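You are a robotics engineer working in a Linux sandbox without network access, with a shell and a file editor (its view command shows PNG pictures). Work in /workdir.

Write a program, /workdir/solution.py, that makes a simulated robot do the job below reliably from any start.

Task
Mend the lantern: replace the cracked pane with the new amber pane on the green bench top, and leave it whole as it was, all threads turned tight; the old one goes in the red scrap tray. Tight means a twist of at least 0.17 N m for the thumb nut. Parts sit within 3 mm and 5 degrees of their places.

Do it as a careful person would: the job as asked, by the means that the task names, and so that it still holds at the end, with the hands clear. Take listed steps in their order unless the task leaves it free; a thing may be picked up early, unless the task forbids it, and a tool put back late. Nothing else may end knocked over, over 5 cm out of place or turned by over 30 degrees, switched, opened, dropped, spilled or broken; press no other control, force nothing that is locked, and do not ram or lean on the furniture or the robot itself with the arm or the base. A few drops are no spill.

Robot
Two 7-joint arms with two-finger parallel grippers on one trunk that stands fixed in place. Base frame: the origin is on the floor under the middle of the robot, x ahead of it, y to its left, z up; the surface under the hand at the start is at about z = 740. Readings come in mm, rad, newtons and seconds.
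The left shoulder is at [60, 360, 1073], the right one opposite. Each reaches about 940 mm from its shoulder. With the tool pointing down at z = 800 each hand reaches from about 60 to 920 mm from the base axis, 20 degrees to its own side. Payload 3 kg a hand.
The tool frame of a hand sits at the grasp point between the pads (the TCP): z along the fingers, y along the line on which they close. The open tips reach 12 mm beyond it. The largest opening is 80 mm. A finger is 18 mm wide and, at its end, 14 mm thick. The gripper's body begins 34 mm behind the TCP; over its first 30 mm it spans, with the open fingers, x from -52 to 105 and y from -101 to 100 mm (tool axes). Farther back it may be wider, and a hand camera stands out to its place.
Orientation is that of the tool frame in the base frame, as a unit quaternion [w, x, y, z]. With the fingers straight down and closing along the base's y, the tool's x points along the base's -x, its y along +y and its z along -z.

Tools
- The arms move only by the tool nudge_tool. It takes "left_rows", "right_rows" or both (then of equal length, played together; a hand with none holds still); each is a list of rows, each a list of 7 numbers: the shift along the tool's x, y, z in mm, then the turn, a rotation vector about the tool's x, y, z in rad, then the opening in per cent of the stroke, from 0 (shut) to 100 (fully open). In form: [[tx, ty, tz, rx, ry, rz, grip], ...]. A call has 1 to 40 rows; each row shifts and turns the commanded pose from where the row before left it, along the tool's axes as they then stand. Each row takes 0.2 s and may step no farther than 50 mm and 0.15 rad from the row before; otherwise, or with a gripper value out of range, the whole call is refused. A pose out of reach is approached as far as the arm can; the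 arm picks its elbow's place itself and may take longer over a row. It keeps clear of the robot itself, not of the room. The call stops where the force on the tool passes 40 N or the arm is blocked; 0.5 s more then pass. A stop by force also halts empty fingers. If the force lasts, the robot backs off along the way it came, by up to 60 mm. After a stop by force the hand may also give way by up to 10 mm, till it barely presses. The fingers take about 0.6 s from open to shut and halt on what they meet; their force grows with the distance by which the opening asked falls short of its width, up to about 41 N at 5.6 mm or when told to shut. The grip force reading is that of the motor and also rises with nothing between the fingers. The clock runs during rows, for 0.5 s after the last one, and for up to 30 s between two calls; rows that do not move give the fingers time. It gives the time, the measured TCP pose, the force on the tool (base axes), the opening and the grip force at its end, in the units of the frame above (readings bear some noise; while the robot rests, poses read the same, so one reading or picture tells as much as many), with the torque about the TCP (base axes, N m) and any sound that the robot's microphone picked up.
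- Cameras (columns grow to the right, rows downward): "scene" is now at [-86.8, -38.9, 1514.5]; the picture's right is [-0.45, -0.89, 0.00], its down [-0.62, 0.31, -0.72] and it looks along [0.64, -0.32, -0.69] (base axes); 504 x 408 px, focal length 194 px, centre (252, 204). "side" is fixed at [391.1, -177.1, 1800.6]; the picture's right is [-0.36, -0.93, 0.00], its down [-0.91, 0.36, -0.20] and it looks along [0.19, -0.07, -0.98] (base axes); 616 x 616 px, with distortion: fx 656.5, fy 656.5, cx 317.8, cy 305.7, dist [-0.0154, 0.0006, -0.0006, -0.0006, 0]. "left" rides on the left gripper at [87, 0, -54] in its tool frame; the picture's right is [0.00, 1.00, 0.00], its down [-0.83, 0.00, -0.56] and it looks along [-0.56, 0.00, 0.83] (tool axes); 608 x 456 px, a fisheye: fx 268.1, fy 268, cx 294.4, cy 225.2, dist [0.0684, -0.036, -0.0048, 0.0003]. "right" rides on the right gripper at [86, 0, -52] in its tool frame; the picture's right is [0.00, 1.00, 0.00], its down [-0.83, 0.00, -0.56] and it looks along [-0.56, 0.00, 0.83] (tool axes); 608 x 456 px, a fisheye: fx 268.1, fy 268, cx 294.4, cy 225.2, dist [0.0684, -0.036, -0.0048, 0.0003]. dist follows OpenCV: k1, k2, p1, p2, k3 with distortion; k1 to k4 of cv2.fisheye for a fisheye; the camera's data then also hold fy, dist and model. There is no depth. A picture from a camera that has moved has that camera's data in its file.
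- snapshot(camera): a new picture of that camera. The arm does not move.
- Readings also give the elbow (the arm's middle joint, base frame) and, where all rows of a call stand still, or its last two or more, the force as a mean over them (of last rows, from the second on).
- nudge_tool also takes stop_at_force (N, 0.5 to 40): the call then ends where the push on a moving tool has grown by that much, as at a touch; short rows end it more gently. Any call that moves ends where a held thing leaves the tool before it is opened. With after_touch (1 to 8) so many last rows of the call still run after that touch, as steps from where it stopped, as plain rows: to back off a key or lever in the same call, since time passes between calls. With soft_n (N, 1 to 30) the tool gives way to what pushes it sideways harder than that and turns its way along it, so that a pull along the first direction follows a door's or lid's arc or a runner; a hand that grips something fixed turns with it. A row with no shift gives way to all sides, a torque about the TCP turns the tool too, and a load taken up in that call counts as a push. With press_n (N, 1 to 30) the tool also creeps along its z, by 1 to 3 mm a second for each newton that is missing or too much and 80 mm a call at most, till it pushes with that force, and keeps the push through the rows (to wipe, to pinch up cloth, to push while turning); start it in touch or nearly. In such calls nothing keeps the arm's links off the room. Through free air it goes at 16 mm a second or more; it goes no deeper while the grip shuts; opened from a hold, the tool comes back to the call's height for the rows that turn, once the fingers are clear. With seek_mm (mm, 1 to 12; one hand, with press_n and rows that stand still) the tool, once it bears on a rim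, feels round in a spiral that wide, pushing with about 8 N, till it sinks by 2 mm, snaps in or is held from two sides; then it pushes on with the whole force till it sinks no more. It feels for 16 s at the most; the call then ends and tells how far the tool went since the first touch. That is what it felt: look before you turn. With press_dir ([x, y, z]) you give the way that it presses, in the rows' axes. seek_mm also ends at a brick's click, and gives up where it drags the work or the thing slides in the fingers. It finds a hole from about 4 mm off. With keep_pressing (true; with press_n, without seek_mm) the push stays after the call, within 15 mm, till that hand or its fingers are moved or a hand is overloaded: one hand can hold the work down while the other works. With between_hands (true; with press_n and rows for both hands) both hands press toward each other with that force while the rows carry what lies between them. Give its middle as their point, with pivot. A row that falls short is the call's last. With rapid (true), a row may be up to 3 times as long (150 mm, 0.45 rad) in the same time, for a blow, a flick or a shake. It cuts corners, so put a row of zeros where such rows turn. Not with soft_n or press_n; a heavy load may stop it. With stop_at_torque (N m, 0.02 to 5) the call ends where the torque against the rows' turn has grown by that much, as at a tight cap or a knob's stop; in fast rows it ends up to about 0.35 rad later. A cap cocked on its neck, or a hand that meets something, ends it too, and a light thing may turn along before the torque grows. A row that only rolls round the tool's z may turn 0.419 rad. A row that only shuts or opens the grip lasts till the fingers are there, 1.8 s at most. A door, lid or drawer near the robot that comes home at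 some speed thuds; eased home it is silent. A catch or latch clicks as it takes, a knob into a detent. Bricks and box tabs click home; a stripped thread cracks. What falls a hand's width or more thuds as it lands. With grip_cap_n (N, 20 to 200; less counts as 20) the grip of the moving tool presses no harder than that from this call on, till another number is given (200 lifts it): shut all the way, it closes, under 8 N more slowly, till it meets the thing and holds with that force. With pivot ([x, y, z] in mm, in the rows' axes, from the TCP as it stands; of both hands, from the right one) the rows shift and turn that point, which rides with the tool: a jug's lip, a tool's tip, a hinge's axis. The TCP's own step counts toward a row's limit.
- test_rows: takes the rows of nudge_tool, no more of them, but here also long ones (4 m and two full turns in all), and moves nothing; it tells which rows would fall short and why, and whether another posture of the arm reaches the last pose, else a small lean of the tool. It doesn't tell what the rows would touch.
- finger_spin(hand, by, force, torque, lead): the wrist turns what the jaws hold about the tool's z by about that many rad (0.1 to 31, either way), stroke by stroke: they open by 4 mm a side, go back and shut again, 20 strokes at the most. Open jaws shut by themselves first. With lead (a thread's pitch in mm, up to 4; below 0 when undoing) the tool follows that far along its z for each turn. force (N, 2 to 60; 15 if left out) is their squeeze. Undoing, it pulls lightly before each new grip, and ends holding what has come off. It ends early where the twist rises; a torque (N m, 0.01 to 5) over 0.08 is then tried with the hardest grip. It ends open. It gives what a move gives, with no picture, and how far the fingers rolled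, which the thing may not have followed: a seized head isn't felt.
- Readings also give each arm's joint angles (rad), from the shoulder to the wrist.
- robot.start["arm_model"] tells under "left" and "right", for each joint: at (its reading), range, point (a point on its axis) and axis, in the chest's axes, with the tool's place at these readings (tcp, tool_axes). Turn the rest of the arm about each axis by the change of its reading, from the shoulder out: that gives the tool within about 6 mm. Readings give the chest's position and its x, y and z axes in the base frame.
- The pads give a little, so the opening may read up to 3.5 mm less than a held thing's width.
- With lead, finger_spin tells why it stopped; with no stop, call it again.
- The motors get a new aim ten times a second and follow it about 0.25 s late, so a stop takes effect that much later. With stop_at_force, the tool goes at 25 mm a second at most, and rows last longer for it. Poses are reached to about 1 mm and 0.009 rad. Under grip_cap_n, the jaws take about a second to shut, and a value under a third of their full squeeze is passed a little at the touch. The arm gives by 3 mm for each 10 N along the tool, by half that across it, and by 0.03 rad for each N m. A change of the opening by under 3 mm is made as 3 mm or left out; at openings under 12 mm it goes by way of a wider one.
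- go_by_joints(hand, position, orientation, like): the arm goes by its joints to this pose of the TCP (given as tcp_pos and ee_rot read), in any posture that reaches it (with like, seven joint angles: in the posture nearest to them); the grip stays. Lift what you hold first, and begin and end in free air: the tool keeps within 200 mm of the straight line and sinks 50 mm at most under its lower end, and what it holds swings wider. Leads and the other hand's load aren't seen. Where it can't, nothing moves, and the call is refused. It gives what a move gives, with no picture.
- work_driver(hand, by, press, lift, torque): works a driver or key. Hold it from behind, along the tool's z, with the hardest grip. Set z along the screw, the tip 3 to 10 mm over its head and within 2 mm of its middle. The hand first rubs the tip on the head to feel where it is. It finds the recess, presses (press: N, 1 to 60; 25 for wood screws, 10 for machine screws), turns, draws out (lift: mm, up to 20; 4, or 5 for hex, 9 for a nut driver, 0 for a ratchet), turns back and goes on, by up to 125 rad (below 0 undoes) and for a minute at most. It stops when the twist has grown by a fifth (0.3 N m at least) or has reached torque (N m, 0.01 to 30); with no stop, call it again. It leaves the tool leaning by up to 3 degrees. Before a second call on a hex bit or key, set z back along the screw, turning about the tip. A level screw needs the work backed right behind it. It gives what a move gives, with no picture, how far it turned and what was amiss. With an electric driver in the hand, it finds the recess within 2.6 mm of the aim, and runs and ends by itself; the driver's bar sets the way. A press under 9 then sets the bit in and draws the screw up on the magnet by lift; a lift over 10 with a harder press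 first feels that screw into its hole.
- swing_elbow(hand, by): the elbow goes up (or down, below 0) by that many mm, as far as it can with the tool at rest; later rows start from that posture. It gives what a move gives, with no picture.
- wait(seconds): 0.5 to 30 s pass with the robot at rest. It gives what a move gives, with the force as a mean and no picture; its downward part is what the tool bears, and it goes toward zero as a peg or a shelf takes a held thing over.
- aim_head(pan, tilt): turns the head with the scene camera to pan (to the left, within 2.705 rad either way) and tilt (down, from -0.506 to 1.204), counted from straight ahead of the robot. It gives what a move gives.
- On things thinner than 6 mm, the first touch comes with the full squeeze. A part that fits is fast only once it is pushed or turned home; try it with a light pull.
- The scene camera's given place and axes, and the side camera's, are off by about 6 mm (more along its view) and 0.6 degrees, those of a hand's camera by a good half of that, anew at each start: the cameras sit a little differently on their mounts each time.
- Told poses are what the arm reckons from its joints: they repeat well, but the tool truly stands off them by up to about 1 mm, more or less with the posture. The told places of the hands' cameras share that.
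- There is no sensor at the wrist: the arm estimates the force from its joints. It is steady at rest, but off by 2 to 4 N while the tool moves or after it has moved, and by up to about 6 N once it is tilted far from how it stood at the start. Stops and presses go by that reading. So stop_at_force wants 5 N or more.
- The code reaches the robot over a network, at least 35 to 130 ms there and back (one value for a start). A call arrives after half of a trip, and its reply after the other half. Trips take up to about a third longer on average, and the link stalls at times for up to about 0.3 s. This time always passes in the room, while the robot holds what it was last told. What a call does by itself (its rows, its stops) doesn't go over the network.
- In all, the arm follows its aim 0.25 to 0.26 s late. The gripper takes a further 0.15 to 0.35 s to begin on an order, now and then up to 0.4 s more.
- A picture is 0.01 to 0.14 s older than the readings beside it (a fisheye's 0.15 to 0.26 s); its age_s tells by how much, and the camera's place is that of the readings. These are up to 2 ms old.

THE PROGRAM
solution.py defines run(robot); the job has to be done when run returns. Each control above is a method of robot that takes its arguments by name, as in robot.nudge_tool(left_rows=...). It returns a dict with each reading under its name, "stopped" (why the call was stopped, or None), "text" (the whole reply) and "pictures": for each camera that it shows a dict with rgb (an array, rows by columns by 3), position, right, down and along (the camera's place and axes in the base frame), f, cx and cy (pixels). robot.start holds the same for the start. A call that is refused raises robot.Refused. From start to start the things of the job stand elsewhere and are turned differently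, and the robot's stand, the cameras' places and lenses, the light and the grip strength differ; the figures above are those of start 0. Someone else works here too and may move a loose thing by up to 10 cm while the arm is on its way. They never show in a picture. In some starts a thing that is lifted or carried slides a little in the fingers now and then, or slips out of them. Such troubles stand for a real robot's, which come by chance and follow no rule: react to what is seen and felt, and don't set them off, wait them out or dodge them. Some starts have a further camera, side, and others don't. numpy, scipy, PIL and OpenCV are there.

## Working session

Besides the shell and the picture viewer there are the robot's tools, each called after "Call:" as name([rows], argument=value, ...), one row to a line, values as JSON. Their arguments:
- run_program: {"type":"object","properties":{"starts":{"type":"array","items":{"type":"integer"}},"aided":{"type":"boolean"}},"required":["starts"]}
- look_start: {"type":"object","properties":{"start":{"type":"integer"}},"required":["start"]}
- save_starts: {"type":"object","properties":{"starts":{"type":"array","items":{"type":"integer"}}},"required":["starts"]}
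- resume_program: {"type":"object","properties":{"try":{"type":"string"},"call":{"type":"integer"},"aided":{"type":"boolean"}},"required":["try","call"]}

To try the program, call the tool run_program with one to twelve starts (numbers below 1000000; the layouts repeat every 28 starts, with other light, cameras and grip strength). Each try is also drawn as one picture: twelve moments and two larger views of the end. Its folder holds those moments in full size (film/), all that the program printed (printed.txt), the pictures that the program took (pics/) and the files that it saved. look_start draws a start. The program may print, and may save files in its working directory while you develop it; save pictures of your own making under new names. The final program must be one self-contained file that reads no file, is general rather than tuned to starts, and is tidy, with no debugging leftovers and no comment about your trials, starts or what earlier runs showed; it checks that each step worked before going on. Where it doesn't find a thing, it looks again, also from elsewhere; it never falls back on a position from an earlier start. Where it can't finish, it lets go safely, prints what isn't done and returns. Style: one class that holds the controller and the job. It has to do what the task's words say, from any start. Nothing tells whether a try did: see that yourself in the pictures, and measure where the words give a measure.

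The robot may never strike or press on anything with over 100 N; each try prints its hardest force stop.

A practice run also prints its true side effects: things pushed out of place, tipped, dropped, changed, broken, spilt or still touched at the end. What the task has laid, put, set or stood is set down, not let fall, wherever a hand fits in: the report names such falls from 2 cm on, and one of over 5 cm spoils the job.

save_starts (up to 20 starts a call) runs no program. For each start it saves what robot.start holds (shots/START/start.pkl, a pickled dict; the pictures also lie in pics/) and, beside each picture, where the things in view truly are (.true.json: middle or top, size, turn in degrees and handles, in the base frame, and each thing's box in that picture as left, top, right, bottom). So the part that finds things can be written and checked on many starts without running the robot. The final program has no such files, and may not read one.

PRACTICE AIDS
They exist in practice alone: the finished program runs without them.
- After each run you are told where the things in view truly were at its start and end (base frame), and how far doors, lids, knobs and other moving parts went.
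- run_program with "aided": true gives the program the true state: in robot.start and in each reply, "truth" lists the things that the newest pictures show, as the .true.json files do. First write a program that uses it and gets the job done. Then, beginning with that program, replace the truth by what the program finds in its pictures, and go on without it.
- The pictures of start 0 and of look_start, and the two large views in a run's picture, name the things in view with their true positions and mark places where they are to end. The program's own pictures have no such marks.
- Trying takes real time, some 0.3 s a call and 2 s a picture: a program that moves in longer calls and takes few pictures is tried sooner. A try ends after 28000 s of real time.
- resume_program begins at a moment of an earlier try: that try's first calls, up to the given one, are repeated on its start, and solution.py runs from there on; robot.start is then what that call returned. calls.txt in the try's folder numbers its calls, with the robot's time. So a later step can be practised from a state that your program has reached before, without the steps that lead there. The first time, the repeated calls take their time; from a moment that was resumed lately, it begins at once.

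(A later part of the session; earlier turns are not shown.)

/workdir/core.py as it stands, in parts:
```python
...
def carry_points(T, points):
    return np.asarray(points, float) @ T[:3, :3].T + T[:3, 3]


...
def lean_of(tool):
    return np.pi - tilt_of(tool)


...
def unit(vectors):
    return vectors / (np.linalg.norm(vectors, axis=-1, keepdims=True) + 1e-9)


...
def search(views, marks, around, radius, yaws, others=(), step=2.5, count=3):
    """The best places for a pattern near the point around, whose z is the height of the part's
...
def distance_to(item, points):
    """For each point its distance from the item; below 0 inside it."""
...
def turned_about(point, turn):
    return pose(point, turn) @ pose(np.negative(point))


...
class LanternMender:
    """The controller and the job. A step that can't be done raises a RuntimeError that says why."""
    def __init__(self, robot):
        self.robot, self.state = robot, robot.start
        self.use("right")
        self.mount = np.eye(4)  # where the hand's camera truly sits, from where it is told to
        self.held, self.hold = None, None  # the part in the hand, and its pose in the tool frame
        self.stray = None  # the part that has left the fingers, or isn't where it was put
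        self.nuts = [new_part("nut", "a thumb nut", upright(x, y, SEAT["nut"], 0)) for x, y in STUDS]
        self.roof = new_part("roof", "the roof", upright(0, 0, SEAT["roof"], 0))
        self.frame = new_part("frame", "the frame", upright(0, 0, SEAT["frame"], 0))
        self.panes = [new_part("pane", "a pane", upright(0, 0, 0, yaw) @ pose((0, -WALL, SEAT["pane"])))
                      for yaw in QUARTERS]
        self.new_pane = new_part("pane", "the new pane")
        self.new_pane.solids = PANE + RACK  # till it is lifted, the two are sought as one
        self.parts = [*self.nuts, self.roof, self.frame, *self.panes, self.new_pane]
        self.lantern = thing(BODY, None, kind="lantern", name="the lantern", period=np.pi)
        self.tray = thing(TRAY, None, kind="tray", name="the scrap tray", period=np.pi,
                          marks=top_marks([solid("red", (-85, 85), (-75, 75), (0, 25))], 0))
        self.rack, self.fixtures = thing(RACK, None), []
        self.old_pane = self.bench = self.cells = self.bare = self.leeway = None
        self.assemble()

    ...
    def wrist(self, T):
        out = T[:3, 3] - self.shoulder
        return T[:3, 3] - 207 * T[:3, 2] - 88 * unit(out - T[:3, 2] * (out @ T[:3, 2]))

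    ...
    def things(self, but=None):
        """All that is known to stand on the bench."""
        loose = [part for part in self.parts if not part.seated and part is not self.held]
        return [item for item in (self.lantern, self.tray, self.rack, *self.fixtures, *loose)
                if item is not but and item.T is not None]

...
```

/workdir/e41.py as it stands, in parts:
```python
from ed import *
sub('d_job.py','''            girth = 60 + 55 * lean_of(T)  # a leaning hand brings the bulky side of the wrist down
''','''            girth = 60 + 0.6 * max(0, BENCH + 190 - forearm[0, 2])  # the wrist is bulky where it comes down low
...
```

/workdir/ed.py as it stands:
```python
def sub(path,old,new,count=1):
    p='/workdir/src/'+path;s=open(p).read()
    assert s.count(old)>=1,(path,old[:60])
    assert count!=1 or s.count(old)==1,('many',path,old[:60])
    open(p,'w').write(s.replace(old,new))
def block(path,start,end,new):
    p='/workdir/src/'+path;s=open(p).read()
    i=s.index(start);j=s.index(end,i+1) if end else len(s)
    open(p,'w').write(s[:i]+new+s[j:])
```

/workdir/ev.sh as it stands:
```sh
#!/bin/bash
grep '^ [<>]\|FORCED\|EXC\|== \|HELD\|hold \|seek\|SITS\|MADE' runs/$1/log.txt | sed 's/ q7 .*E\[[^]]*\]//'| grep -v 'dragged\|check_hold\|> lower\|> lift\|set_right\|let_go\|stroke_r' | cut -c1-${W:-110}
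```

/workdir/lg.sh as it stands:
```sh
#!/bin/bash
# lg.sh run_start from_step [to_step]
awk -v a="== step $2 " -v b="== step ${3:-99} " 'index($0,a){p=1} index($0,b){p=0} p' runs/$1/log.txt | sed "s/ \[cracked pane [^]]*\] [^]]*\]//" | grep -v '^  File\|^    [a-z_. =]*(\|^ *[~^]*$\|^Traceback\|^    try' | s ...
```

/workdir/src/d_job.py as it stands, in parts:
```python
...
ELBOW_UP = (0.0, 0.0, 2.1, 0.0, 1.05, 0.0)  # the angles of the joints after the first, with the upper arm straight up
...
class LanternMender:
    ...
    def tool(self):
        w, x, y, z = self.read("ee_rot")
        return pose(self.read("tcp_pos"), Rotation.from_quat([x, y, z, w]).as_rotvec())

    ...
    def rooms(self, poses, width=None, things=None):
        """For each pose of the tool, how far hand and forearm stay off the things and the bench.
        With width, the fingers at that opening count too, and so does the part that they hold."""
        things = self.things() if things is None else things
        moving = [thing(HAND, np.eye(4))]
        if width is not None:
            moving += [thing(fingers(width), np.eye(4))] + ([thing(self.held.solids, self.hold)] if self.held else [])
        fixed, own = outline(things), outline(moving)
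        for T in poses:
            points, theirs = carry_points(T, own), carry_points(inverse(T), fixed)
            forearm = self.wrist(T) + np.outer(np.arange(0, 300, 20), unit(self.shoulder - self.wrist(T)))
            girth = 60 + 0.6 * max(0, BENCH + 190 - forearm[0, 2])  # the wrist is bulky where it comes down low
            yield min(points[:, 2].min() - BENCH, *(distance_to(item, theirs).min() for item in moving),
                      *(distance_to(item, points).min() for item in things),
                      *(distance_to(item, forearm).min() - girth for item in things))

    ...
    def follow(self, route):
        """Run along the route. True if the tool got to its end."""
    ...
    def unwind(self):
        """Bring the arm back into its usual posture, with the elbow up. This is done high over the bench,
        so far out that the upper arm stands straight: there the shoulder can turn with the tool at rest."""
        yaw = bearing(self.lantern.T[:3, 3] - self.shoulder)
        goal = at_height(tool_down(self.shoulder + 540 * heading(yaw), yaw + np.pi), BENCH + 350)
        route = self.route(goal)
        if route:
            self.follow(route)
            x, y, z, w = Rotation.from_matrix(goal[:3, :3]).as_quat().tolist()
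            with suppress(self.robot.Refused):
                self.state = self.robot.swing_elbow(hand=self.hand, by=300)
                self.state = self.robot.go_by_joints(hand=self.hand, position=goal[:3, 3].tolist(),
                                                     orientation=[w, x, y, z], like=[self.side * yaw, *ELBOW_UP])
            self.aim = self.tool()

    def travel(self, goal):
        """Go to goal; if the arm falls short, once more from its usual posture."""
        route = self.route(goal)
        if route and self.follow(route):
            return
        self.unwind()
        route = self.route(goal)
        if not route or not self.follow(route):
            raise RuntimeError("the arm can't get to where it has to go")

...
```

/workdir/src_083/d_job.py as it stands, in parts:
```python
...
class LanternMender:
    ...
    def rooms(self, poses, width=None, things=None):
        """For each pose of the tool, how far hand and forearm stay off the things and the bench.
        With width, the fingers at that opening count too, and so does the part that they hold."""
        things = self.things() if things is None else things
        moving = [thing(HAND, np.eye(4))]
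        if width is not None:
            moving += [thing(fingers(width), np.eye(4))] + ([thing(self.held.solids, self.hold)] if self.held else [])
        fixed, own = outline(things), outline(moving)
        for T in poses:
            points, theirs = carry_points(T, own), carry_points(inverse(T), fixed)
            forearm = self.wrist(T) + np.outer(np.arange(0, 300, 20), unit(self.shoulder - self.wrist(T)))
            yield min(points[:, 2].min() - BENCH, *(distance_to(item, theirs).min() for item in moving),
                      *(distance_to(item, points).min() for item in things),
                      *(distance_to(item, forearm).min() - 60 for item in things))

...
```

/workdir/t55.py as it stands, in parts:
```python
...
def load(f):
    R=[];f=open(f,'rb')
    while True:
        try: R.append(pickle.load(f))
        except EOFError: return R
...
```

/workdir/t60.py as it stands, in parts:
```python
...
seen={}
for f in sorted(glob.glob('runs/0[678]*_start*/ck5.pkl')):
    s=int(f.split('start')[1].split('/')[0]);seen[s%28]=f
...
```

```bash
cd /workdir && ./ev.sh 084_start289 | head -50; W=250 ./lg.sh 084_start289 1 | grep -v "test every\|fit \|snap" | sed 's/ q7 .*E\[/ E[/' | head -70 | cut -c1-190
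```

```text
== step 1 take off the first nut call 73 t 182 real 0 cpu 1
 > take a thumb nut
 < take False
 > park
    hold [ 0.11  0.07 -3.39] [-1.668, -2.312, 0.288]
 > recover
 > find a thumb nut 
    MADE nut 4 [534.6, 208.1, 751.0] yaw-68 tilt179 seated0 best n/a TRUE [([600.0, 31.0, 871.0], -34.0, 0), (
== step 1 take off the first nut call 107 t 263 real 90 cpu 14
 > take a thumb nut
 < take False
 > park
 > unwind
 > give_up
 > park
    hold [-2.28  0.25 -4.23] [2.366, -1.464, -0.657]
    hold [-2.45  0.17 -4.44] [2.366, -1.464, -0.657]
 > find a thumb nut 
    MADE nut 4 [635.4, 162.0, 751.7] yaw-66 tilt178 seated0 best n/a TRUE [([600.0, 31.0, 871.0], -33.0, 0), (
== end call 394 t 461 real 349 cpu 98
== step 1 take off the first nut call 73 t 182 real 0 cpu 1
 > set_right a thumb nut
 > take a thumb nut
    awkward tip2.80 lean0.36 cam-0.35 G[0.06 0.15 4.5 ] stretch541 cpu2.4
  #76 [192] 34  p[619.2, 0.2, 936.2] F[-2.2, -0.4, -0.9] Mz-0.06 w36.0 E[211, 222, 1327]
  #77 [194] 4  p[622.0, 0.7, 901.7] F[-2.6, -0.6, -2.8] Mz-0.08 w36.0 E[223, 210, 1313]
  #78 [195] 6 SF p[631.1, 3.4, 878.0] F[-2.5, -0.1, -2.7] Mz-0.12 w36.0 E[235, 202, 1299]
  #79 [197] 1  p[631.1, 3.4, 878.0] F[-2.7, 0.4, -2.8] Mz-0.13 w23.5 E[235, 202, 1299]
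 < take False
 > lift
  #80 [199] 8  p[630.7, 3.2, 940.4] F[-1.8, -0.2, -3.4] Mz-0.06 w23.5 E[216, 222, 1325]
 > park
  #83 [209] 40  p[887.8, 118.0, 789.9] F[-2.4, -1.3, -1.7] Mz0.22 w23.4 E[382, 303, 1069]
 > check_hold 
    hold [ 0.11  0.07 -3.39] [-1.668, -2.312, 0.288]
  #85 [211] 5 SF p[887.9, 119.9, 771.2] F[-3.0, -0.7, -2.2] Mz-0.01 w23.4 E[380, 300, 1050] the left forearm leant on something, up to 15 N
  #86 [213] 7 SF p[894.2, 119.7, 774.2] F[-4.1, -0.4, -3.8] Mz-0.02 w23.4 E[379, 295, 1042] the left forearm leant on something, up to 47 N hardest press of base, trunk or arm so far: 46 N s
  #87 [214] 1  p[885.3, 120.7, 785.9] F[-2.6, -0.6, -1.7] Mz-0.11 w23.4 E[382, 305, 1070] the left forearm leant on something, up to 9 N hardest press of base, trunk or arm so far: 46 N stop
  #90 [222] 40  p[508.5, 177.1, 1029.3] F[0.2, -2.4, -0.5] Mz-0.22 w0.0 E[183, 325, 1373] heard: thud hardest press of base, trunk or arm so far: 46 N stops so far: 1 row 31: the held thing 
EXC Astray('a thumb nut slipped out of the fingers') take_off set_right park set_down travel follow play lose
 > recover
  #91 [225] 10  p[508.0, 177.2, 1079.3] F[0.4, -0.6, -3.1] Mz-0.16 w36.0 E[171, 326, 1378] hardest press of base, trunk or arm so far: 46 N stops so far: 1
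 > find a thumb nut 
  #92 [228] 14  p[481.9, 188.1, 1039.7] F[-1.3, -1.2, -2.2] Mz-0.12 w36.0 E[55, 331, 1398] hardest press of base, trunk or arm so far: 46 N stops so far: 1
  #94 [232] 15  p[494.2, 150.6, 1039.9] F[-1.6, 1.5, -0.3] Mz-0.1 w36.0 E[76, 319, 1397] hardest press of base, trunk or arm so far: 46 N stops so far: 1
  #96 [239] 27  p[519.2, 204.7, 1039.9] F[-1.7, -1.5, -1.1] Mz-0.06 w36.0 E[89, 339, 1398] hardest press of base, trunk or arm so far: 46 N stops so far: 1
  #98 [242] 15  p[539.2, 172.4, 1040.4] F[-1.0, 1.0, -0.6] Mz-0.03 w36.0 E[116, 334, 1394] hardest press of base, trunk or arm so far: 46 N stops so far: 1
    sightings 4 [[538.0, 212.0, 750.0], [622.0, 86.0, 841.0], [531.0, 205.0, 792.0]]
  #100 [250] 26  p[509.2, 221.4, 851.4] F[-1.4, -1.2, -0.8] Mz-0.04 w36.0 E[195, 322, 1368] hardest press of base, trunk or arm so far: 46 N stops so far: 1
  #102 [254] 15  p[524.0, 185.5, 850.9] F[-1.4, 0.0, -0.2] Mz0.07 w36.0 E[203, 296, 1359] hardest press of base, trunk or arm so far: 46 N stops so far: 1
  #104 [260] 25  p[545.3, 241.0, 851.4] F[-2.8, -1.2, -1.3] Mz-0.09 w36.0 E[220, 348, 1358] hardest press of base, trunk or arm so far: 46 N stops so far: 1
  #106 [263] 15  p[567.9, 210.0, 850.8] F[-2.5, -0.1, -1.5] Mz-0.11 w36.0 E[245, 367, 1342] hardest press of base, trunk or arm so far: 46 N stops so far: 1
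    MADE nut 4 [534.6, 208.1, 751.0] -68 tilt179 seated0 best n/a TRUE [([600.0, 31.0, 871.0], -34.0, 0), ([534.0, 208.0, 751.0], 125.0, 180)]
== step 1 take off the first nut call 107 t 263 real 90 cpu 14
 > set_right a thumb nut
 > take a thumb nut
    awkward tip2.60 lean0.53 cam-0.50 G[0.23 0.07 4.5 ] stretch402 cpu1.6
  #110 [278] 39  p[522.8, 195.8, 787.8] F[-3.1, 1.1, -2.1] Mz0.06 w36.0 E[189, 171, 1306] hardest press of base, trunk or arm so far: 46 N stops so far: 1
  #111 [279] 2  p[525.2, 198.2, 780.0] F[-1.8, 0.1, -4.5] Mz-0.04 w36.0 E[193, 163, 1298] hardest press of base, trunk or arm so far: 46 N stops so far: 1
  #112 [280] 6 SF p[534.3, 208.5, 757.0] F[-2.6, -0.5, -3.4] Mz-0.04 w36.0 E[199, 139, 1269] hardest press of base, trunk or arm so far: 46 N stops so far: 1
  #113 [282] 1  p[534.3, 208.5, 756.9] F[-2.6, -0.5, -3.4] Mz-0.03 w23.7 E[199, 139, 1269] hardest press of base, trunk or arm so far: 46 N stops so far: 1
 < take False
 > lift
  #114 [283] 5  p[534.5, 208.4, 792.7] F[-2.2, -1.1, -4.6] Mz-0.13 w23.7 E[176, 146, 1291] hardest press of base, trunk or arm so far: 46 N stops so far: 1
 > park
  #117 [295] 40  p[869.6, 123.3, 1029.9] F[-2.9, -0.1, -4.1] Mz0.06 w23.7 E[371, 371, 1173] hardest press of base, trunk or arm so far: 46 N stops so far: 1
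  #118 [296] 14  p[879.0, 122.1, 1029.4] F[-1.3, -1.0, -1.6] Mz0.08 w23.7 E[382, 368, 1129] hardest press of base, trunk or arm so far: 46 N stops so far: 1
 > unwind
  #119 [297] 31  p[878.2, 121.7, 1036.4] F[-2.3, -0.2, -3.5] Mz-0.15 w23.7 E[381, 368, 1132] hardest press of base, trunk or arm so far: 46 N stops so far: 1
  #120 [298] swing_elbow {'hand': 'left', 'by': 300} p[878.2, 122.6, 1036.1] F[-2.9, -0.3, -2.0] Mz-0.05 w23.7 E[380, 368, 1136] hardest press of base, trunk or arm so far: 46 N stops so far
  #121 [300] 12  p[886.6, 121.5, 899.6] F[-2.7, -1.3, -4.7] Mz-0.09 w23.7 E[386, 371, 1064] hardest press of base, trunk or arm so far: 46 N stops so far: 1
EXC RuntimeError("the arm can't get to where it has to go") take_off set_right park set_down travel
 > give_up
 > park
  #122 test left hand would fall short: row 1, 2, 3, 4 (row 1: joint 1 at its end (1 is at the shoulder); short by 22.0 mm and 0.0 rad; another posture of the arm reaches the last pose)
  #123 test left hand would fall short: row 4 (row 4: joint 1, 2 at its end (1 is at the shoulder); short by 36.0 mm and 0.07 rad; another posture of the arm reaches the last pose)
  #124 test left hand would fall short: row 2, 3, 5, 6 (row 2: joint 1 at its end (1 is at the shoulder); short by 21.0 mm and 0.087 rad; another posture of the arm reaches the last pose)
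  #125 test left hand would fall short: row 1, 2, 3, 4 (row 1: joint 1 at its end (1 is at the shoulder); short by 16.0 mm and 0.017 rad; another posture of the arm reaches the last pose)
  #126 test left hand would fall short: row 2, 3, 4 (row 2: joint 1, 2 at its end (1 is at the shoulder); short by 12.0 mm and 0.0 rad; another posture of the arm reaches the last pose)
  #127 test left hand would fall short: row 1, 2, 3, 4, 5, 6, 7, 9 (row 1: joint 1 at its end (1 is at the shoulder); short by 7.0 mm and 0.052 rad; another posture of the arm reaches the la
  #130 [305] 7  p[873.2, 133.7, 787.8] F[-2.9, -1.0, -2.3] Mz0.0 w23.7 E[383, 378, 1032] hardest press of base, trunk or arm so far: 46 N stops so far: 1
 > check_hold 
    hold [-2.28  0.25 -4.23] [2.366, -1.464, -0.657]
  #132 [307] 5 SF p[872.8, 134.3, 764.7] F[-2.2, -0.6, -2.3] Mz0.01 w23.7 E[382, 369, 1019] hardest press of base, trunk or arm so far: 46 N stops so far: 1
  #133 [309] 7 SF p[875.3, 134.9, 765.9] F[-1.9, -0.2, -2.5] Mz-0.09 w23.7 E[381, 369, 1012] the left forearm leant on something, up to 38 N hardest press of base, trunk or arm so far: 46 N 
  #134 [309] 1  p[872.9, 134.6, 786.7] F[-1.9, 0.0, -2.3] Mz0.13 w23.7 E[384, 378, 1032] the left forearm leant on something, up to 38 N hardest press of base, trunk or arm so far: 46 N stop
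  #151 test left hand would fall short: row 8, 9, 10, 11, 12, 13, 14, 15 (row 8: joint 1, 2 at its end (1 is at the shoulder); short by 5.0 mm and 0.017 rad; another posture of the arm reach
  #152 test left hand would fall short: row 9, 10, 11, 12, 13 (row 9: joint 1, 2 at its end (1 is at the shoulder); short by 16.0 mm and 0.052 rad; another posture of the arm reaches the las
  #153 test left hand would fall short: row 8, 9, 10 (row 8: joint 1, 2 at its end (1 is at the shoulder); short by 4.0 mm and 0.017 rad; another posture of the arm reaches the last pose)
  #154 test left hand would fall short: row 9 (row 9: joint 1, 2 at its end (1 is at the shoulder); short by 18.0 mm and 0.035 rad; another posture of the arm reaches the last pose)
```

```bash
cd /workdir && cat > t61.py <<'EOF'
import sys,pickle,time,glob,numpy as np
sys.path.insert(0,'/workdir')
from core import *
np.set_printoptions(suppress=True,precision=2,linewidth=200)
ck=pickle.load(open('runs/083_start289/ck1.pkl','rb'))
v=ck['vars'];m=LanternMender.__new__(LanternMender);m.__dict__.update(v)
am=ck['start']['arm_model']['left'];c=np.array(ck['start']['chest position'])
print(am.keys(),np.array(am['range']))
def fk(q):
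    T=np.eye(4);pts=[]
    for a,p,ax,qq in zip(am['at'],am['point'],am['axis'],q):
        pts.append((carry_points(T,p)+c,T[:3,:3]@ax));T=T@turned_about(np.array(p),np.array(ax)*(qq-a))
    X=np.eye(4);X[:3,:3]=np.array(am['tool_axes']).T;X[:3,3]=am['tcp'];X=T@X;X[:3,3]+=c
    return pts,X
import re
for l in open('runs/084_start289/log.txt'):
    if l.startswith(('  #83 ','  #86 ','  #133 ')):
        q=eval(re.search(r'Q(\[.*?\])',l).group(1))+[float(re.search(r'q7 (\S+)',l).group(1))]
        pts,X=fk(q);print(q,X[:3,3],X[:3,2],'model wrist',m.wrist(X))
        for p,a in pts[3:]: print('   ',p,a,[round(float(distance_to(t,p[None])[0])) for t in m.things()])
        print([t.T[:3,3] for t in m.things()])
EOF
python t61.py
```

```text
dict_keys(['at', 'range', 'point', 'axis', 'slides', 'tcp', 'tool_axes']) [[-2.86  2.86]
 [-1.73  1.73]
 [-2.86  2.86]
 [ 0.1   3.04]
 [-2.86  2.86]
 [-0.58  3.12]
 [-3.65  2.08]]
[0.07, 1.35, 0.43, 0.83, -0.6, 0.6, -2.911] [885.69 116.99 787.6 ] [ 0.41 -0.12 -0.9 ] model wrist [723.93 164.94 936.35]
    [ 381.51  303.14 1069.14] [ 0.15  0.9  -0.41] [380, 611, 621, 353, 281, 283, 425, 606]
    [731.57 183.36 937.23] [-0.78  0.36  0.51] [114, 298, 274, 193, 80, 128, 204, 254]
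    [731.57 183.36 937.23] [0.47 0.88 0.09] [114, 298, 274, 193, 80, 128, 204, 254]
    [844.43 129.44 877.84] [-0.41  0.12  0.9 ] [108, 229, 173, 152, 100, 140, 236, 161]
[array([669.74,  47.28, 740.  ]), array([ 778.32, -169.58,  740.  ]), array([865.5 , -59.85, 748.  ]), array([885.48, 302.27, 740.  ]), array([623.21, 344.14, 740.  ]), array([736.36, 450.81, 740.  ]), array([630.55,   3.11, 881.9 ]), array([865.5 , -59.85, 748.  ])]
[0.1, 1.44, 0.42, 0.71, -0.59, 0.6, -2.943] [891.16 118.15 767.99] [ 0.43 -0.12 -0.89] model wrist [726.55 165.58 913.76]
    [ 378.11  294.43 1039.63] [ 0.14  0.9  -0.4 ] [363, 593, 605, 362, 281, 289, 408, 593]
    [733.03 181.8  914.6 ] [-0.8   0.35  0.49] [100, 284, 259, 193, 74, 134, 198, 244]
    [733.03 181.8  914.6 ] [0.44 0.89 0.09] [100, 284, 259, 193, 74, 134, 198, 244]
    [848.16 130.28 857.46] [-0.43  0.12  0.89] [110, 222, 161, 149, 101, 143, 240, 157]
[array([669.74,  47.28, 740.  ]), array([ 778.32, -169.58,  740.  ]), array([865.5 , -59.85, 748.  ]), array([885.48, 302.27, 740.  ]), array([623.21, 344.14, 740.  ]), array([736.36, 450.81, 740.  ]), array([630.55,   3.11, 881.9 ]), array([865.5 , -59.85, 748.  ])]
[2.86, -1.71, -1.8, 0.9, -1.72, 0.88, -2.705] [873.97 134.31 762.03] [ 0.42 -0.13 -0.9 ] model wrist [710.8  181.49 909.48]
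    [ 380.37  369.27 1010.71] [-0.19  0.18 -0.96] [388, 628, 635, 307, 223, 237, 452, 626]
    [728.93 217.05 912.59] [-0.78  0.57  0.26] [123, 314, 285, 171, 53, 114, 226, 275]
    [728.93 217.05 912.59] [0.62 0.77 0.17] [123, 314, 285, 171, 53, 114, 226, 275]
    [832.22 147.59 851.92] [-0.42  0.13  0.9 ] [110, 230, 173, 148, 77, 128, 236, 173]
[array([669.74,  47.28, 740.  ]), array([ 778.32, -169.58,  740.  ]), array([865.5 , -59.85, 748.  ]), array([885.48, 302.27, 740.  ]), array([623.21, 344.14, 740.  ]), array([736.36, 450.81, 740.  ]), array([630.55,   3.11, 881.9 ]), array([865.5 , -59.85, 748.  ])]
```

```bash
cd /workdir && grep -E '^  #(9[0-9]|1[012][0-9]) .*Q\[' runs/084_start289/log.txt | sed -E 's/ F\[[^]]*\] Mz[^ ]* w[^ ]*//; s/hardest.*//' | cut -c1-170 | head -30; grep -c unwind runs/0[5-8]*/log.txt | grep -v ':0' | wc -l;  ls -d runs/0[5-8]* | wc -l
```

```text
  #90 [222] 40  p[508.5, 177.1, 1029.3] q7 -0.824 Q[0.04, 0.15, 0.37, 1.95, -0.06, 1.53] E[183, 325, 1373] heard: thud 
  #91 [225] 10  p[508.0, 177.2, 1079.3] q7 -0.836 Q[0.04, 0.11, 0.37, 1.87, -0.04, 1.65] E[171, 326, 1378] 
  #92 [228] 14  p[481.9, 188.1, 1039.7] q7 -0.087 Q[0.02, -0.25, 0.36, 2.42, 0.11, 0.97] E[55, 331, 1398] 
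  #94 [232] 15  p[494.2, 150.6, 1039.9] q7 1.377 Q[-0.1, -0.18, 0.54, 2.33, 0.11, 0.97] E[76, 319, 1397] 
  #96 [239] 27  p[519.2, 204.7, 1039.9] q7 -1.59 Q[0.11, -0.15, 0.21, 2.33, 0.04, 0.97] E[89, 339, 1398] 
  #98 [242] 15  p[539.2, 172.4, 1040.4] q7 -2.922 Q[0.21, -0.07, 0.16, 2.23, 0.02, 0.97] E[116, 334, 1394] 
  #100 [250] 26  p[509.2, 221.4, 851.4] q7 0.019 Q[0.24, 0.19, 0.06, 2.5, -0.03, 0.46] E[195, 322, 1368] 
  #102 [254] 15  p[524.0, 185.5, 850.9] q7 1.419 Q[0.48, 0.25, -0.11, 2.41, 0.05, 0.49] E[203, 296, 1359] 
  #104 [260] 25  p[545.3, 241.0, 851.4] q7 -1.457 Q[-0.07, 0.26, 0.3, 2.4, -0.15, 0.49] E[220, 348, 1358] 
  #106 [263] 15  p[567.9, 210.0, 850.8] q7 -2.676 Q[-0.26, 0.37, 0.53, 2.29, -0.34, 0.56] E[245, 367, 1342] 
  #110 [278] 39  p[522.8, 195.8, 787.8] q7 2.03 Q[1.23, 0.58, -0.79, 2.44, -0.64, 0.19] E[189, 171, 1306] 
  #111 [279] 2  p[525.2, 198.2, 780.0] q7 2.007 Q[1.23, 0.62, -0.79, 2.44, -0.6, 0.17] E[193, 163, 1298] 
  #112 [280] 6 {'stop_at_force': 6} p[534.3, 208.5, 757.0] q7 1.826 Q[1.24, 0.73, -0.79, 2.42, -0.36, 0.08] E[199, 139, 1269] 
  #113 [282] 1  p[534.3, 208.5, 756.9] q7 1.827 Q[1.24, 0.73, -0.79, 2.42, -0.36, 0.08] E[199, 139, 1269] 
  #114 [283] 5  p[534.5, 208.4, 792.7] q7 1.682 Q[1.34, 0.66, -0.88, 2.47, -0.24, 0.13] E[176, 146, 1291] 
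  #117 [295] 40  p[869.6, 123.3, 1029.9] q7 -2.482 Q[2.86, -1.15, -1.96, 1.03, -1.21, 1.09] E[371, 371, 1173] 
  #118 [296] 14  p[879.0, 122.1, 1029.4] q7 -2.618 Q[2.86, -1.39, -1.57, 0.94, -1.61, 1.27] E[382, 368, 1129] 
  #119 [297] 31  p[878.2, 121.7, 1036.4] q7 -2.618 Q[2.86, -1.38, -1.57, 0.94, -1.6, 1.27] E[381, 368, 1132] 
  #120 [298] swing_elbow {'hand': 'left', 'by': 300} p[878.2, 122.6, 1036.1] q7 -2.618 Q[2.85, -1.36, -1.61, 0.94, -1.56, 1.25] E[380, 368, 1136] 
  #121 [300] 12  p[886.6, 121.5, 899.6] q7 -2.686 Q[2.85, -1.59, -1.59, 0.95, -1.76, 1.12] E[386, 371, 1064] 
33
197
```

```bash
cd /workdir && grep -E '^  #(117|118|119|121) ' runs/084_start289/log.txt | sed -E 's/.*hardest press of base, trunk or arm so far//' | cut -c1-400; for f in runs/0[5-8]*/log.txt; do grep -A4 '> unwind' $f | grep -E 'unwind|#' | sed -E 's/ F\[[^]]*\] Mz[^ ]* w[^ ]*//; s/hardest.*//; s/\{.*\}//' | awk -v f=$f 'NR<=4{printf "%s | ", substr($0,1,105)} END{if(NR)print "  " substr(f,6,14)}' | sed -E 's/ +/ /g; s/q7 [^ ]* //g; s/E\[[^]]*\]?//g' ; done | cut -c1-330 | head -34
```

```text
: 46 N stops so far: 1
: 46 N stops so far: 1
: 46 N stops so far: 1
: 46 N stops so far: 1
 > unwind | #160 [388] 39 p[350.6, 330.3, 1119.5] Q[-0.62, -1.04, 0.55, 2.66, 0.46, 1.46]  go_by_joints p[350.0, 329.7, 1120.3] Q[0.04, -0.87, 0.05, 2.69, 0.04, 1.33]  31 p[516.3, 264.5, 847.3] Q[0.06, 0.24, 0.04, 2.41, -2.39, 0.08] 
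 > unwind | #171 [399] 24 p[349.7, 330.4, 1119.3] Q[2.19, 1.25, -2.43, 2.62, 0.67, 1.65] 
 > unwind | #228 [528] 20 p[350.2, 330.0, 1119.5] Q[0.97, -1.12, -0.63, 2.65, -0.56, 1.53]  go_by_joints p[350.3, 329.6, 1120.0] Q[0.04, -0.87, 0.05, 2.69, 0.04, 1.33]  14 p[564.1, 124.6, 907.5] Q[0.29, 0.26, 0.15, 2.19, -0.06, 0.69] 
 > unwind | #274 [610] 17 p[349.7, 328.6, 1120.1] Q[2.39, 1.11, -2.52, 2.64, 0.55, 1.53] 
 > unwind | #206 [439] 27 p[349.6, 329.3, 1120.8] Q[-0.19, -0.9, 0.23, 2.68, 0.18, 1.35]  go_by_joints p[350.3, 329.6, 1119.8] Q[0.04, -0.87, 0.05, 2.69, 0.04, 1.33]  19 p[481.0, 421.6, 847.8] Q[-1.74, -0.62, 1.88, 2.64, 0.37, 0.4]  | 063_start206/l
 > unwind | #227 [471] 13 p[592.4, 273.1, 1088.9] Q[-1.87, 0.09, 2.06, 2.07, -0.08, 1.11]  swing_elbow p[592.4, 273.0, 1089.0] Q[-1.87, 0.09, 2.06, 2.07, -0.08, 1.11]  go_by_joints p[593.1, 273.4, 1089.7] Q[-0.1, -0.04, 0.26, 2.06, 0.01, 1.12] 
 > unwind | #226 [469] 13 p[593.1, 273.0, 1089.7] Q[-1.91, 0.07, 2.09, 2.06, -0.07, 1.13]  swing_elbow p[593.1, 273.0, 1089.7] Q[-1.91, 0.07, 2.09, 2.06, -0.07, 1.13]  go_by_joints p[593.3, 273.4, 1089.8] Q[0.1, -0.04, 0.06, 2.06, 0.0, 1.12] 
 > unwind | #100 [268] 18 p[583.1, -227.7, 1090.9] Q[-0.74, -0.08, 0.96, 2.07, 0.06, 1.11]  swing_elbow p[583.0, -227.7, 1090.9] Q[-0.74, -0.08, 0.96, 2.07, 0.06, 1.11]  go_by_joints p[583.8, -227.1, 1090.0] Q[0.1, -0.04, 0.14, 2.06, 0.01, 1.11] 
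 > unwind | #151 [363] 16 p[574.6, -196.7, 1090.9] Q[-1.63, 0.11, 1.97, 2.06, -0.1, 1.11]  swing_elbow p[574.5, -196.8, 1090.9] Q[-1.63, 0.11, 1.97, 2.06, -0.1, 1.11]  go_by_joints p[574.2, -195.4, 1090.1] Q[0.13, -0.04, 0.18, 2.06, 0.01, 1.12] 
 > unwind | #99 [266] 20 p[555.3, -143.7, 1089.3] Q[-1.15, -0.39, 1.43, 2.04, 0.42, 1.19]  swing_elbow p[555.1, -143.8, 1089.1] Q[-1.03, -0.2, 1.38, 2.06, 0.22, 1.14]  go_by_joints p[553.5, -142.6, 1090.1] Q[0.32, -0.04, 0.09, 2.07, 0.01, 1.11] 
 > unwind | #64 [167] 22 p[534.9, -101.5, 1089.4] Q[-0.18, -0.04, 0.67, 2.06, 0.03, 1.11]  swing_elbow p[534.9, -101.5, 1089.5] Q[-0.18, -0.04, 0.67, 2.06, 0.03, 1.11]  go_by_joints p[534.2, -101.7, 1089.9] Q[0.47, -0.04, 0.03, 2.06, 0.0, 1.11] 
 > unwind | #64 [165] 19 p[596.1, -309.8, 1090.7] Q[-0.84, -0.07, 0.92, 2.07, 0.07, 1.11]  swing_elbow p[596.0, -309.7, 1090.6] Q[-0.84, -0.07, 0.92, 2.07, 0.07, 1.11]  go_by_joints p[597.7, -310.4, 1090.0] Q[-0.1, -0.04, 0.19, 2.07, 0.01, 1.11] 
 > unwind | #112 [293] 17 p[553.2, -136.4, 1091.0] Q[-0.91, -0.12, 1.3, 2.05, 0.12, 1.13]  swing_elbow p[553.2, -136.3, 1091.0] Q[-0.91, -0.12, 1.3, 2.05, 0.12, 1.13]  go_by_joints p[553.0, -139.3, 1090.1] Q[0.21, -0.04, 0.21, 2.06, 0.01, 1.12] 
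 > unwind | #113 [292] 18 p[598.6, -330.5, 1090.5] Q[-0.9, -0.07, 0.94, 2.07, 0.06, 1.11]  swing_elbow p[598.6, -330.5, 1090.5] Q[-0.9, -0.07, 0.94, 2.07, 0.06, 1.11]  go_by_joints p[599.2, -332.3, 1090.0] Q[-0.09, -0.04, 0.14, 2.07, 0.0, 1.11] 
 > unwind | #99 [273] 20 p[552.6, -139.4, 1089.2] Q[-0.95, -0.17, 1.32, 2.06, 0.18, 1.13]  swing_elbow p[552.6, -139.3, 1089.2] Q[-0.95, -0.17, 1.32, 2.06, 0.18, 1.13]  go_by_joints p[552.7, -137.6, 1089.7] Q[0.3, -0.04, 0.12, 2.07, 0.01, 1.11] 
 > unwind | #178 [415] 18 p[596.7, 302.6, 1089.9] Q[1.65, -0.41, -1.41, 2.05, -0.43, 1.19]  swing_elbow p[596.7, 302.4, 1089.9] Q[1.53, -0.22, -1.35, 2.06, -0.23, 1.13]  go_by_joints p[596.8, 302.4, 1089.6] Q[0.29, -0.04, -0.18, 2.06, -0.01, 1.11] 
 > unwind | #150 [364] 16 p[599.1, -309.1, 1089.2] Q[-1.81, 0.09, 1.94, 2.06, -0.1, 1.12]  swing_elbow p[599.1, -309.2, 1089.2] Q[-1.81, 0.09, 1.94, 2.06, -0.1, 1.12]  go_by_joints p[597.9, -310.8, 1089.7] Q[-0.12, -0.04, 0.21, 2.06, 0.0, 1.12] 
 > unwind | #181 [436] 18 p[599.2, 336.7, 1089.9] Q[1.58, -0.37, -1.42, 2.05, -0.39, 1.18]  swing_elbow p[599.3, 336.1, 1089.7] Q[1.38, -0.14, -1.29, 2.06, -0.15, 1.12]  go_by_joints p[599.6, 336.6, 1089.8] Q[0.23, -0.04, -0.19, 2.07, -0.01, 1.11] 
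 > unwind | #114 [288] 17 p[552.4, -142.2, 1090.4] Q[-0.96, -0.19, 1.32, 2.07, 0.21, 1.13]  swing_elbow p[552.3, -142.2, 1090.4] Q[-0.55, -0.08, 0.95, 2.07, 0.07, 1.11]  go_by_joints p[553.8, -141.4, 1090.3] Q[0.09, -0.04, 0.33, 2.07, 0.01, 1.11] 
 > unwind | #217 [458] 13 p[552.8, 139.1, 1090.6] Q[1.96, -0.36, -1.42, 2.05, -0.39, 1.18]  swing_elbow p[552.9, 139.0, 1089.6] Q[1.76, -0.14, -1.3, 2.06, -0.16, 1.12]  go_by_joints p[552.8, 139.4, 1090.3] Q[0.52, -0.04, -0.1, 2.06, -0.01, 1.11] 
 > unwind | #98 [276] 20 p[553.6, -141.2, 1089.7] Q[-1.06, -0.25, 1.4, 2.05, 0.27, 1.15]  swing_elbow p[553.6, -141.2, 1089.8] Q[-0.92, -0.14, 1.3, 2.06, 0.15, 1.13]  go_by_joints p[553.5, -140.8, 1089.4] Q[0.24, -0.04, 0.17, 2.06, 0.01, 1.11] 
 > unwind | #182 [415] 18 p[597.4, 301.1, 1092.7] Q[1.72, -0.53, -1.42, 2.02, -0.55, 1.26]  swing_elbow p[597.6, 301.3, 1092.9] Q[1.47, -0.15, -1.31, 2.05, -0.16, 1.14]  go_by_joints p[596.9, 301.4, 1090.4] Q[0.2, -0.04, -0.09, 2.06, 0.0, 1.12] 
 > unwind | #213 [489] 10 p[564.6, 167.6, 1089.8] Q[-1.61, 0.09, 2.0, 2.06, -0.08, 1.12]  swing_elbow p[564.5, 167.6, 1089.8] Q[-1.61, 0.09, 2.0, 2.06, -0.08, 1.12]  go_by_joints p[564.7, 166.9, 1090.0] Q[0.22, -0.04, 0.14, 2.06, 0.01, 1.12] 
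 > unwind | #64 [172] 18 p[577.0, -201.8, 1089.4] Q[-1.13, -0.18, 1.36, 2.05, 0.2, 1.14]  swing_elbow p[577.0, -201.7, 1089.4] Q[-1.13, -0.18, 1.36, 2.05, 0.2, 1.14]  go_by_joints p[575.4, -199.8, 1089.9] Q[0.18, -0.04, 0.12, 2.06, 0.01, 1.11] 
 > unwind | #64 [168] 19 p[597.4, -308.9, 1089.3] Q[-0.87, -0.07, 0.95, 2.07, 0.06, 1.11]  swing_elbow p[597.3, -308.8, 1089.4] Q[-0.87, -0.07, 0.95, 2.07, 0.06, 1.11]  go_by_joints p[597.3, -308.7, 1089.8] Q[-0.24, -0.04, 0.33, 2.07, 0.01, 1.11] 
 > unwind | #288 [635] 32 p[597.3, -305.7, 1090.6] Q[-1.49, 0.39, 1.72, 2.05, -0.41, 1.19]  swing_elbow p[597.2, -305.8, 1090.5] Q[-1.61, 0.21, 1.77, 2.06, -0.22, 1.14]  go_by_joints p[597.2, -306.1, 1090.1] Q[0.04, -0.04, 0.06, 2.06, 0.0, 1.12] 
 > unwind | #170 [435] 25 p[583.8, -229.8, 1090.0] Q[-1.32, 0.47, 1.72, 2.04, -0.5, 1.22]  swing_elbow p[583.7, -228.4, 1090.6] Q[-1.51, 0.18, 1.81, 2.06, -0.19, 1.13]  go_by_joints p[583.9, -229.0, 1090.0] Q[0.19, -0.04, 0.05, 2.06, 0.0, 1.12] 
 > unwind | #98 [265] 20 p[551.5, -139.9, 1091.3] Q[-0.99, -0.22, 1.34, 2.06, 0.24, 1.13]  swing_elbow p[551.6, -139.9, 1091.5] Q[-0.78, -0.12, 1.17, 2.07, 0.12, 1.12]  go_by_joints p[553.2, -139.7, 1089.7] Q[0.28, -0.04, 0.14, 2.06, 0.01, 1.11] 
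 > unwind | #317 [633] 13 p[562.9, 166.5, 1090.7] Q[1.98, -0.6, -1.4, 2.03, -0.62, 1.28]  swing_elbow p[563.2, 166.1, 1090.5] Q[1.72, -0.16, -1.3, 2.06, -0.17, 1.12]  go_by_joints p[563.6, 165.9, 1089.7] Q[0.45, -0.04, -0.08, 2.06, -0.01, 1.11] 
 > unwind | #16 [754] 28 p[577.9, -210.0, 1089.7] Q[-2.14, 0.05, 2.43, 2.07, -0.04, 1.11]  swing_elbow p[577.9, -210.1, 1089.8] Q[-2.14, 0.05, 2.43, 2.07, -0.04, 1.11]  go_by_joints p[578.6, -210.8, 1089.6] Q[0.17, -0.04, 0.11, 2.06, 0.0, 1.12] 
 > unwind | #225 [469] 13 p[593.6, 273.7, 1089.4] Q[-1.87, 0.07, 2.05, 2.06, -0.07, 1.12]  swing_elbow p[593.6, 273.7, 1089.4] Q[-1.87, 0.07, 2.05, 2.06, -0.07, 1.12]  go_by_joints p[592.9, 273.1, 1090.3] Q[-0.09, -0.04, 0.25, 2.06, 0.01, 1.12] 
 > unwind | #152 [350] 16 p[597.8, -308.4, 1089.2] Q[-1.91, 0.08, 2.03, 2.06, -0.08, 1.12]  swing_elbow p[597.8, -308.5, 1089.2] Q[-1.91, 0.08, 2.03, 2.06, -0.08, 1.12]  go_by_joints p[597.9, -309.0, 1089.4] Q[-0.08, -0.04, 0.17, 2.06, 0.0, 1.12] 
 > unwind | #119 [297] 31 p[878.2, 121.7, 1036.4] Q[2.86, -1.38, -1.57, 0.94, -1.6, 1.27]  swing_elbow p[878.2, 122.6, 1036.1] Q[2.85, -1.36, -1.61, 0.94, -1.56, 1.25]  12 p[886.6, 121.5, 899.6] Q[2.85, -1.59, -1.59, 0.95, -1.76, 1.12] 
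```

```bash
cd /workdir && cat > t62.py <<'EOF'
import sys,pickle,time,glob,re,numpy as np
sys.path.insert(0,'/workdir')
from core import *
np.set_printoptions(suppress=True,precision=0,linewidth=200)
out=[]
for d in sorted(glob.glob('runs/0[678]*_start*')):
    f=sorted(glob.glob(d+'/ck[1-9].pkl'))
    if not f: continue
    ck=pickle.load(open(f[0],'rb'));v=ck['vars'];hand=v['hand']
    if 'arm_model' not in ck['start'] or len(v['fixtures'])<3: continue
    am=ck['start']['arm_model'][hand];c=np.array(ck['start']['chest position'])
    m=LanternMender.__new__(LanternMender);m.__dict__.update(v)
    boards=v['fixtures'][1:3]
    x,z=np.meshgrid(np.arange(-210,211,10.),np.arange(0,301,10.));P=np.concatenate([carry_points(b.T,np.stack([x,0*x,z],-1).reshape(-1,3)) for b in boards])
    best=None;last=None
    for l in open(d+'/log.txt'):
        mm=re.search(r'q7 (\S+) Q(\[.*?\])',l)
        if not mm: continue
        q=eval(mm.group(2))+[float(mm.group(1))]
        p=np.array(eval(re.search(r' p(\[.*?\])',l).group(1)))
        if min(distance_to(b,p[None]+[0,0,150])[0] for b in boards)>230: continue
        if last is not None and np.abs(np.subtract(q,last)[:6]).max()<0.015 and 'leant' not in l: continue
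        last=q
        T=np.eye(4);pts=[]
        for a,pp,ax,qq in zip(am['at'],am['point'],am['axis'],q):
            pts.append((carry_points(T,pp)+c,T[:3,:3]@ax));T=T@turned_about(np.array(pp),np.array(ax)*(qq-a))
        X=np.eye(4);X[:3,:3]=np.array(am['tool_axes']).T;X[:3,3]=am['tcp'];X=T@X;X[:3,3]+=c
        if np.linalg.norm(X[:3,3]-p)>20: continue
        w=pts[5][0];a5=pts[4][1];a6=pts[5][1];R=np.array([a5,a6,np.cross(a5,a6)])
        L=(P-w)@R.T;dist=np.linalg.norm(L,axis=1);i=dist.argmin()
        mw=m.wrist(X);fa=mw+np.outer(np.arange(0,300,20),unit(m.shoulder-mw));md=min(distance_to(b,fa).min() for b in boards)
        rec=(dist[i],L[i],md,d[5:],hand,l.split()[0],'leant' in l,round(lean_of(X),2),round(w[2]-740))
        if rec[6]: out.append(rec)
        elif best is None or rec[0]<best[0]: best=rec
    if best: out.append(best)
out.sort(key=lambda r:r[0])
for r in out[:45]: print(round(r[0]),r[1],'model',round(r[2]),*r[3:])
EOF
time python t62.py
```

```text
55 [-9. 48. 25.] model 89 084_start289 left #133 True 0.45 173
58 [-18.  50.  25.] model 92 084_start289 left #132 False 0.45 174
60 [-9. 53. 26.] model 95 084_start289 left #134 True 0.45 201
67 [-22.  63.   1.] model 89 083_start289 left #94 True 0.55 170
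70 [-31.  63.   1.] model 84 083_start289 left #109 True 0.55 164
71 [-27.  65.  -0.] model 93 083_start289 left #95 True 0.53 182
72 [-32.  64.   0.] model 94 083_start289 left #93 True 0.54 165
72 [-32.  64.  -2.] model 87 083_start289 left #108 False 0.53 163
73 [-29.  66.   9.] model 91 083_start289 left #87 True 0.56 179
75 [-31.  67.  12.] model 93 083_start289 left #86 True 0.55 182
75 [-34.  66.   9.] model 95 083_start289 left #88 True 0.53 181
75 [-35.  66.  11.] model 90 084_start289 left #85 True 0.45 176
76 [-32.  67.  12.] model 89 084_start289 left #86 True 0.46 175
77 [-25.  73.   5.] model 100 083_start289 left #91 True 0.53 183
77 [-31.  70.  -3.] model 98 083_start289 left #102 True 0.55 170
78 [-34.  70.   1.] model 95 083_start289 left #110 True 0.53 186
78 [-29.  72.   9.] model 99 083_start289 left #101 True 0.54 169
80 [-34.  71.  14.] model 99 083_start289 left #83 True 0.54 185
80 [-34.  71.  14.] model 99 083_start289 left #84 True 0.54 185
83 [-35.  74.  11.] model 99 084_start289 left #87 True 0.44 194
83 [-27.  78.   3.] model 105 083_start289 left #103 True 0.53 184
132 [-40. 125. -20.] model 149 063_start220 left #183 False 0.7 213
137 [-46. 127. -22.] model 150 072_start248 left #159 False 0.69 224
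139 [-57. 125. -21.] model 146 074_start276 left #175 False 0.65 200
147 [  7. 146. -11.] model 161 067_start219 right #218 False 0.01 224
155 [-22. 154.  -3.] model 154 083_start292 left #178 False 0.26 270
156 [-102.  110.   41.] model 157 083_start297 left #20 False 0.0 376
159 [-107.  112.   36.] model 158 063_start213 left #20 False 0.01 375
160 [104.  71.  99.] model 155 071_start245 right #199 False 0.0 221
160 [-107.  111.   42.] model 162 071_start241 left #20 False 0.01 379
160 [-30. 155.  29.] model 170 074_start278 left #236 False 0.01 222
163 [-32. 160.  -5.] model 155 071_start236 left #179 False 0.25 267
164 [-74. 146.   6.] model 169 073_start262 left #232 False 0.01 282
169 [ 25. 166.  18.] model 157 074_start275 right #262 False 0.0 221
170 [-65. 155. -25.] model 166 083_start291 left #160 False 0.39 245
171 [ 69. 151.  38.] model 174 074_start279 right #237 False 0.01 220
172 [-74. 150. -40.] model 183 063_start205 left #213 False 0.01 222
172 [-52. 161. -28.] model 154 063_start208 left #155 False 0.3 267
175 [-93. 129. -74.] model 167 073_start261 left #93 False 0.01 222
177 [-68. 160. -35.] model 169 063_start207 left #158 False 0.4 243
178 [-68. 162. -29.] model 171 070_start235 left #158 False 0.39 247
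183 [ 51. 173.  34.] model 169 071_start247 right #168 False 0.01 260
186 [ 88. 153.  60.] model 175 067_start223 right #264 False 0.0 220
187 [ -80.  120. -120.] model 187 083_start290 left #267 False 0.0 222
187 [ 121. -119.   80.] model 205 074_start283 right #150 False 0.66 273
real	0m9.469s
user	0m8.979s
sys	0m0.335s
```

```bash
cd /workdir && cat > e42.py <<'EOF'
from ed import *
block('d_job.py','''            forearm = self.wrist(T) + np.outer''','''            yield min(points[:, 2].min()''','''            back = unit(self.shoulder - self.wrist(T))
            across = unit(np.cross(back, T[:3, 2]))
            forearm = self.wrist(T) + np.vstack([np.outer(np.arange(0, 300, 20), back), 50 * across, -50 * across])
''')
sub('d_job.py','min() - girth for','min() - 60 for')
block('d_job.py','''        if route:
            self.follow(route)''','''    def travel(''','''        if route:
            x, y, z, w = Rotation.from_matrix(goal[:3, :3]).as_quat().tolist()
            there = dict(hand=self.hand, position=goal[:3, 3].tolist(), orientation=[w, x, y, z])
            with suppress(self.robot.Refused):
                if not self.follow(route):
                    self.state = self.robot.go_by_joints(**there)
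                self.state = self.robot.swing_elbow(hand=self.hand, by=300)
                self.state = self.robot.go_by_joints(**there, like=[self.side * yaw, *ELBOW_UP])
            self.aim = self.tool()

''')
EOF
python e42.py && ./build.sh && python t60.py | awk '{printf "%s:%s/%s/%s ",$1,$7,$9,$12}'; python t58.py | cut -c1-110 | head -4
cat > solution.py <<'EOF'
import sys;sys.path.insert(0,"/workdir")
import harness
from harness import *
def run(robot):
    def before(m):
        m.state=robot.start;m.aim=m.tool();m.unwind()
    harness.run(robot,resume="/workdir/runs/084_start289/ck1.pkl",until=-1,before=before)
EOF
```

```text
0:32/True/False 1:35/True/False 2:37/True/False 3:34/True/False 4:41/True/0.3 5:43/True/0.55 6:39/True/False 7:28/True/False 8:48/True/0.4 9:15/True/0.55 10:24/True/0.45 11:22/True/0.4 12:46/True/0.25 13:19/True/0.5 14:29/True/False 15:37/True/False 16:26/True/False 17:24/True/0.3 18:49/True/0.7 19:76/True/0.25 20:32/True/False 21:35/True/False 22:25/True/False 23:27/True/False 24:12/True/0.65 25:30/True/False 26:32/True/0.55 27:43/True/False import 0.3806271553039551
074_start274/ck2.pkl a thumb nut lies where the fingers can't get round it [ 578.25 -186.13  741.05] [-0.09  0
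074_start285/ck10.pkl tip 2.16 lean 0.18 [650.29 115.14 876.45] [-0.16  0.08 -0.98] 590 6.5
076_start1005/ck10.pkl tip 0.65 lean 0.83 [ 351.   -440.49  762.32] [-0.04  0.74 -0.67] 330 0.5
```

```bash
cd /workdir && sed -n '112,122p' runs/084_start289/calls.txt | cut -c1-120
```

```text
112 280.4 s nudge_tool
113 281.6 s nudge_tool
114 283.1 s nudge_tool
115 283.5 s test_rows
116 283.5 s test_rows
117 295.4 s nudge_tool
118 296.4 s nudge_tool
119 297.4 s nudge_tool
120 298.3 s swing_elbow
121 300.0 s nudge_tool
122 300.3 s test_rows
```

```bash
cd /workdir && sed -i 's/m.aim=m.tool();m.unwind()/m.aim=m.tool();m.opening=0;m.unwind()/' solution.py
```

```text
(no output)
```

Call:
resume_program(try="084_start289", call=118, aided=true)

```text
start 289: the program ran to its end; ended at 312 s after 3 calls; force stops 1, the hardest at 40 N; side effects: none; picture: runs/085_start289/film.png
truly, at the start (base frame, mm): white lantern middle [669.0, 48.0, 807.0], turned -33.0 degrees; amber pane middle [626.0, 76.0, 795.0], turned 57.0 degrees; amber pane middle [713.0, 19.0, 795.0], turned 57.0 degrees; amber pane middle [866.0, -60.0, 791.0], turned -45.0 degrees; lantern frame middle [669.0, 48.0, 847.0], turned -33.0 degrees; lantern roof middle [669.0, 48.0, 878.0], turned -33.0 degrees; thumb nut middle [597.0, 33.0, 871.0], turned -33.0 degrees; thumb nut middle [741.0, 63.0, 871.0], turned -33.0 degrees; cracked pane middle [641.0, 4.0, 795.0], turned -33.0 degrees; red scrap tray top [778.0, -170.0, 744.0], turned -45.0 degrees; leaflet middle [670.0, 388.0, 885.0], turned -48.0 degrees; red scrap tray middle [778.0, -170.0, 752.0], turned -45.0 degrees
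truly, at the end (base frame, mm): white lantern middle [672.0, 46.0, 807.0], turned -33.0 degrees; amber pane middle [628.0, 75.0, 795.0], turned 56.0 degrees; amber pane middle [715.0, 17.0, 795.0], turned 57.0 degrees; amber pane middle [866.0, -60.0, 791.0], turned -45.0 degrees; lantern frame middle [672.0, 46.0, 847.0], turned -33.0 degrees; lantern roof middle [672.0, 46.0, 878.0], turned -33.0 degrees; thumb nut middle [600.0, 31.0, 871.0], turned -33.0 degrees; thumb nut middle [409.0, 171.0, 752.0], turned 29.0 degrees; cracked pane middle [643.0, 3.0, 795.0], turned -34.0 degrees; red scrap tray top [778.0, -170.0, 744.0], turned -45.0 degrees; leaflet middle [671.0, 389.0, 885.0], turned -48.0 degrees
truly, parts that move: light switch rocker turns from -7 (shut) to 7 (open) degrees: 7 at the start, 7 to 7 on the way, 7 at the end
The lantern is mended.
```

```bash
cd /workdir && cat runs/085_start289/log.txt | sed -E 's/ F\[[^]]*\] Mz[^ ]* w[^ ]*//; s/hardest.*//' | cut -c1-250
```

```text
 > unwind
  #108 [307] 31  p[541.3, 113.1, 1090.9] q7 0.047 Q[-1.67, 0.06, 2.16, 2.06, -0.06, 1.12] E[131, 341, 1391] 
  #109 [308] swing_elbow {'hand': 'left', 'by': 300} p[541.3, 113.1, 1090.9] q7 0.047 Q[-1.67, 0.06, 2.16, 2.06, -0.06, 1.12] E[131, 341, 1391] 
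  #110 [312] go_by_joints {'hand': 'left', 'position': [540.3179298606508, 113.52625308357179, 1090.0], 'orientation': [1.4382247976522327e-17, 0.23487993414159591, 0.9720243909170385, 5.951932795148534e-17], 'like': [np.float64(0.4741900896091121), 
== end call 110 t 312 real 0 cpu 1
```

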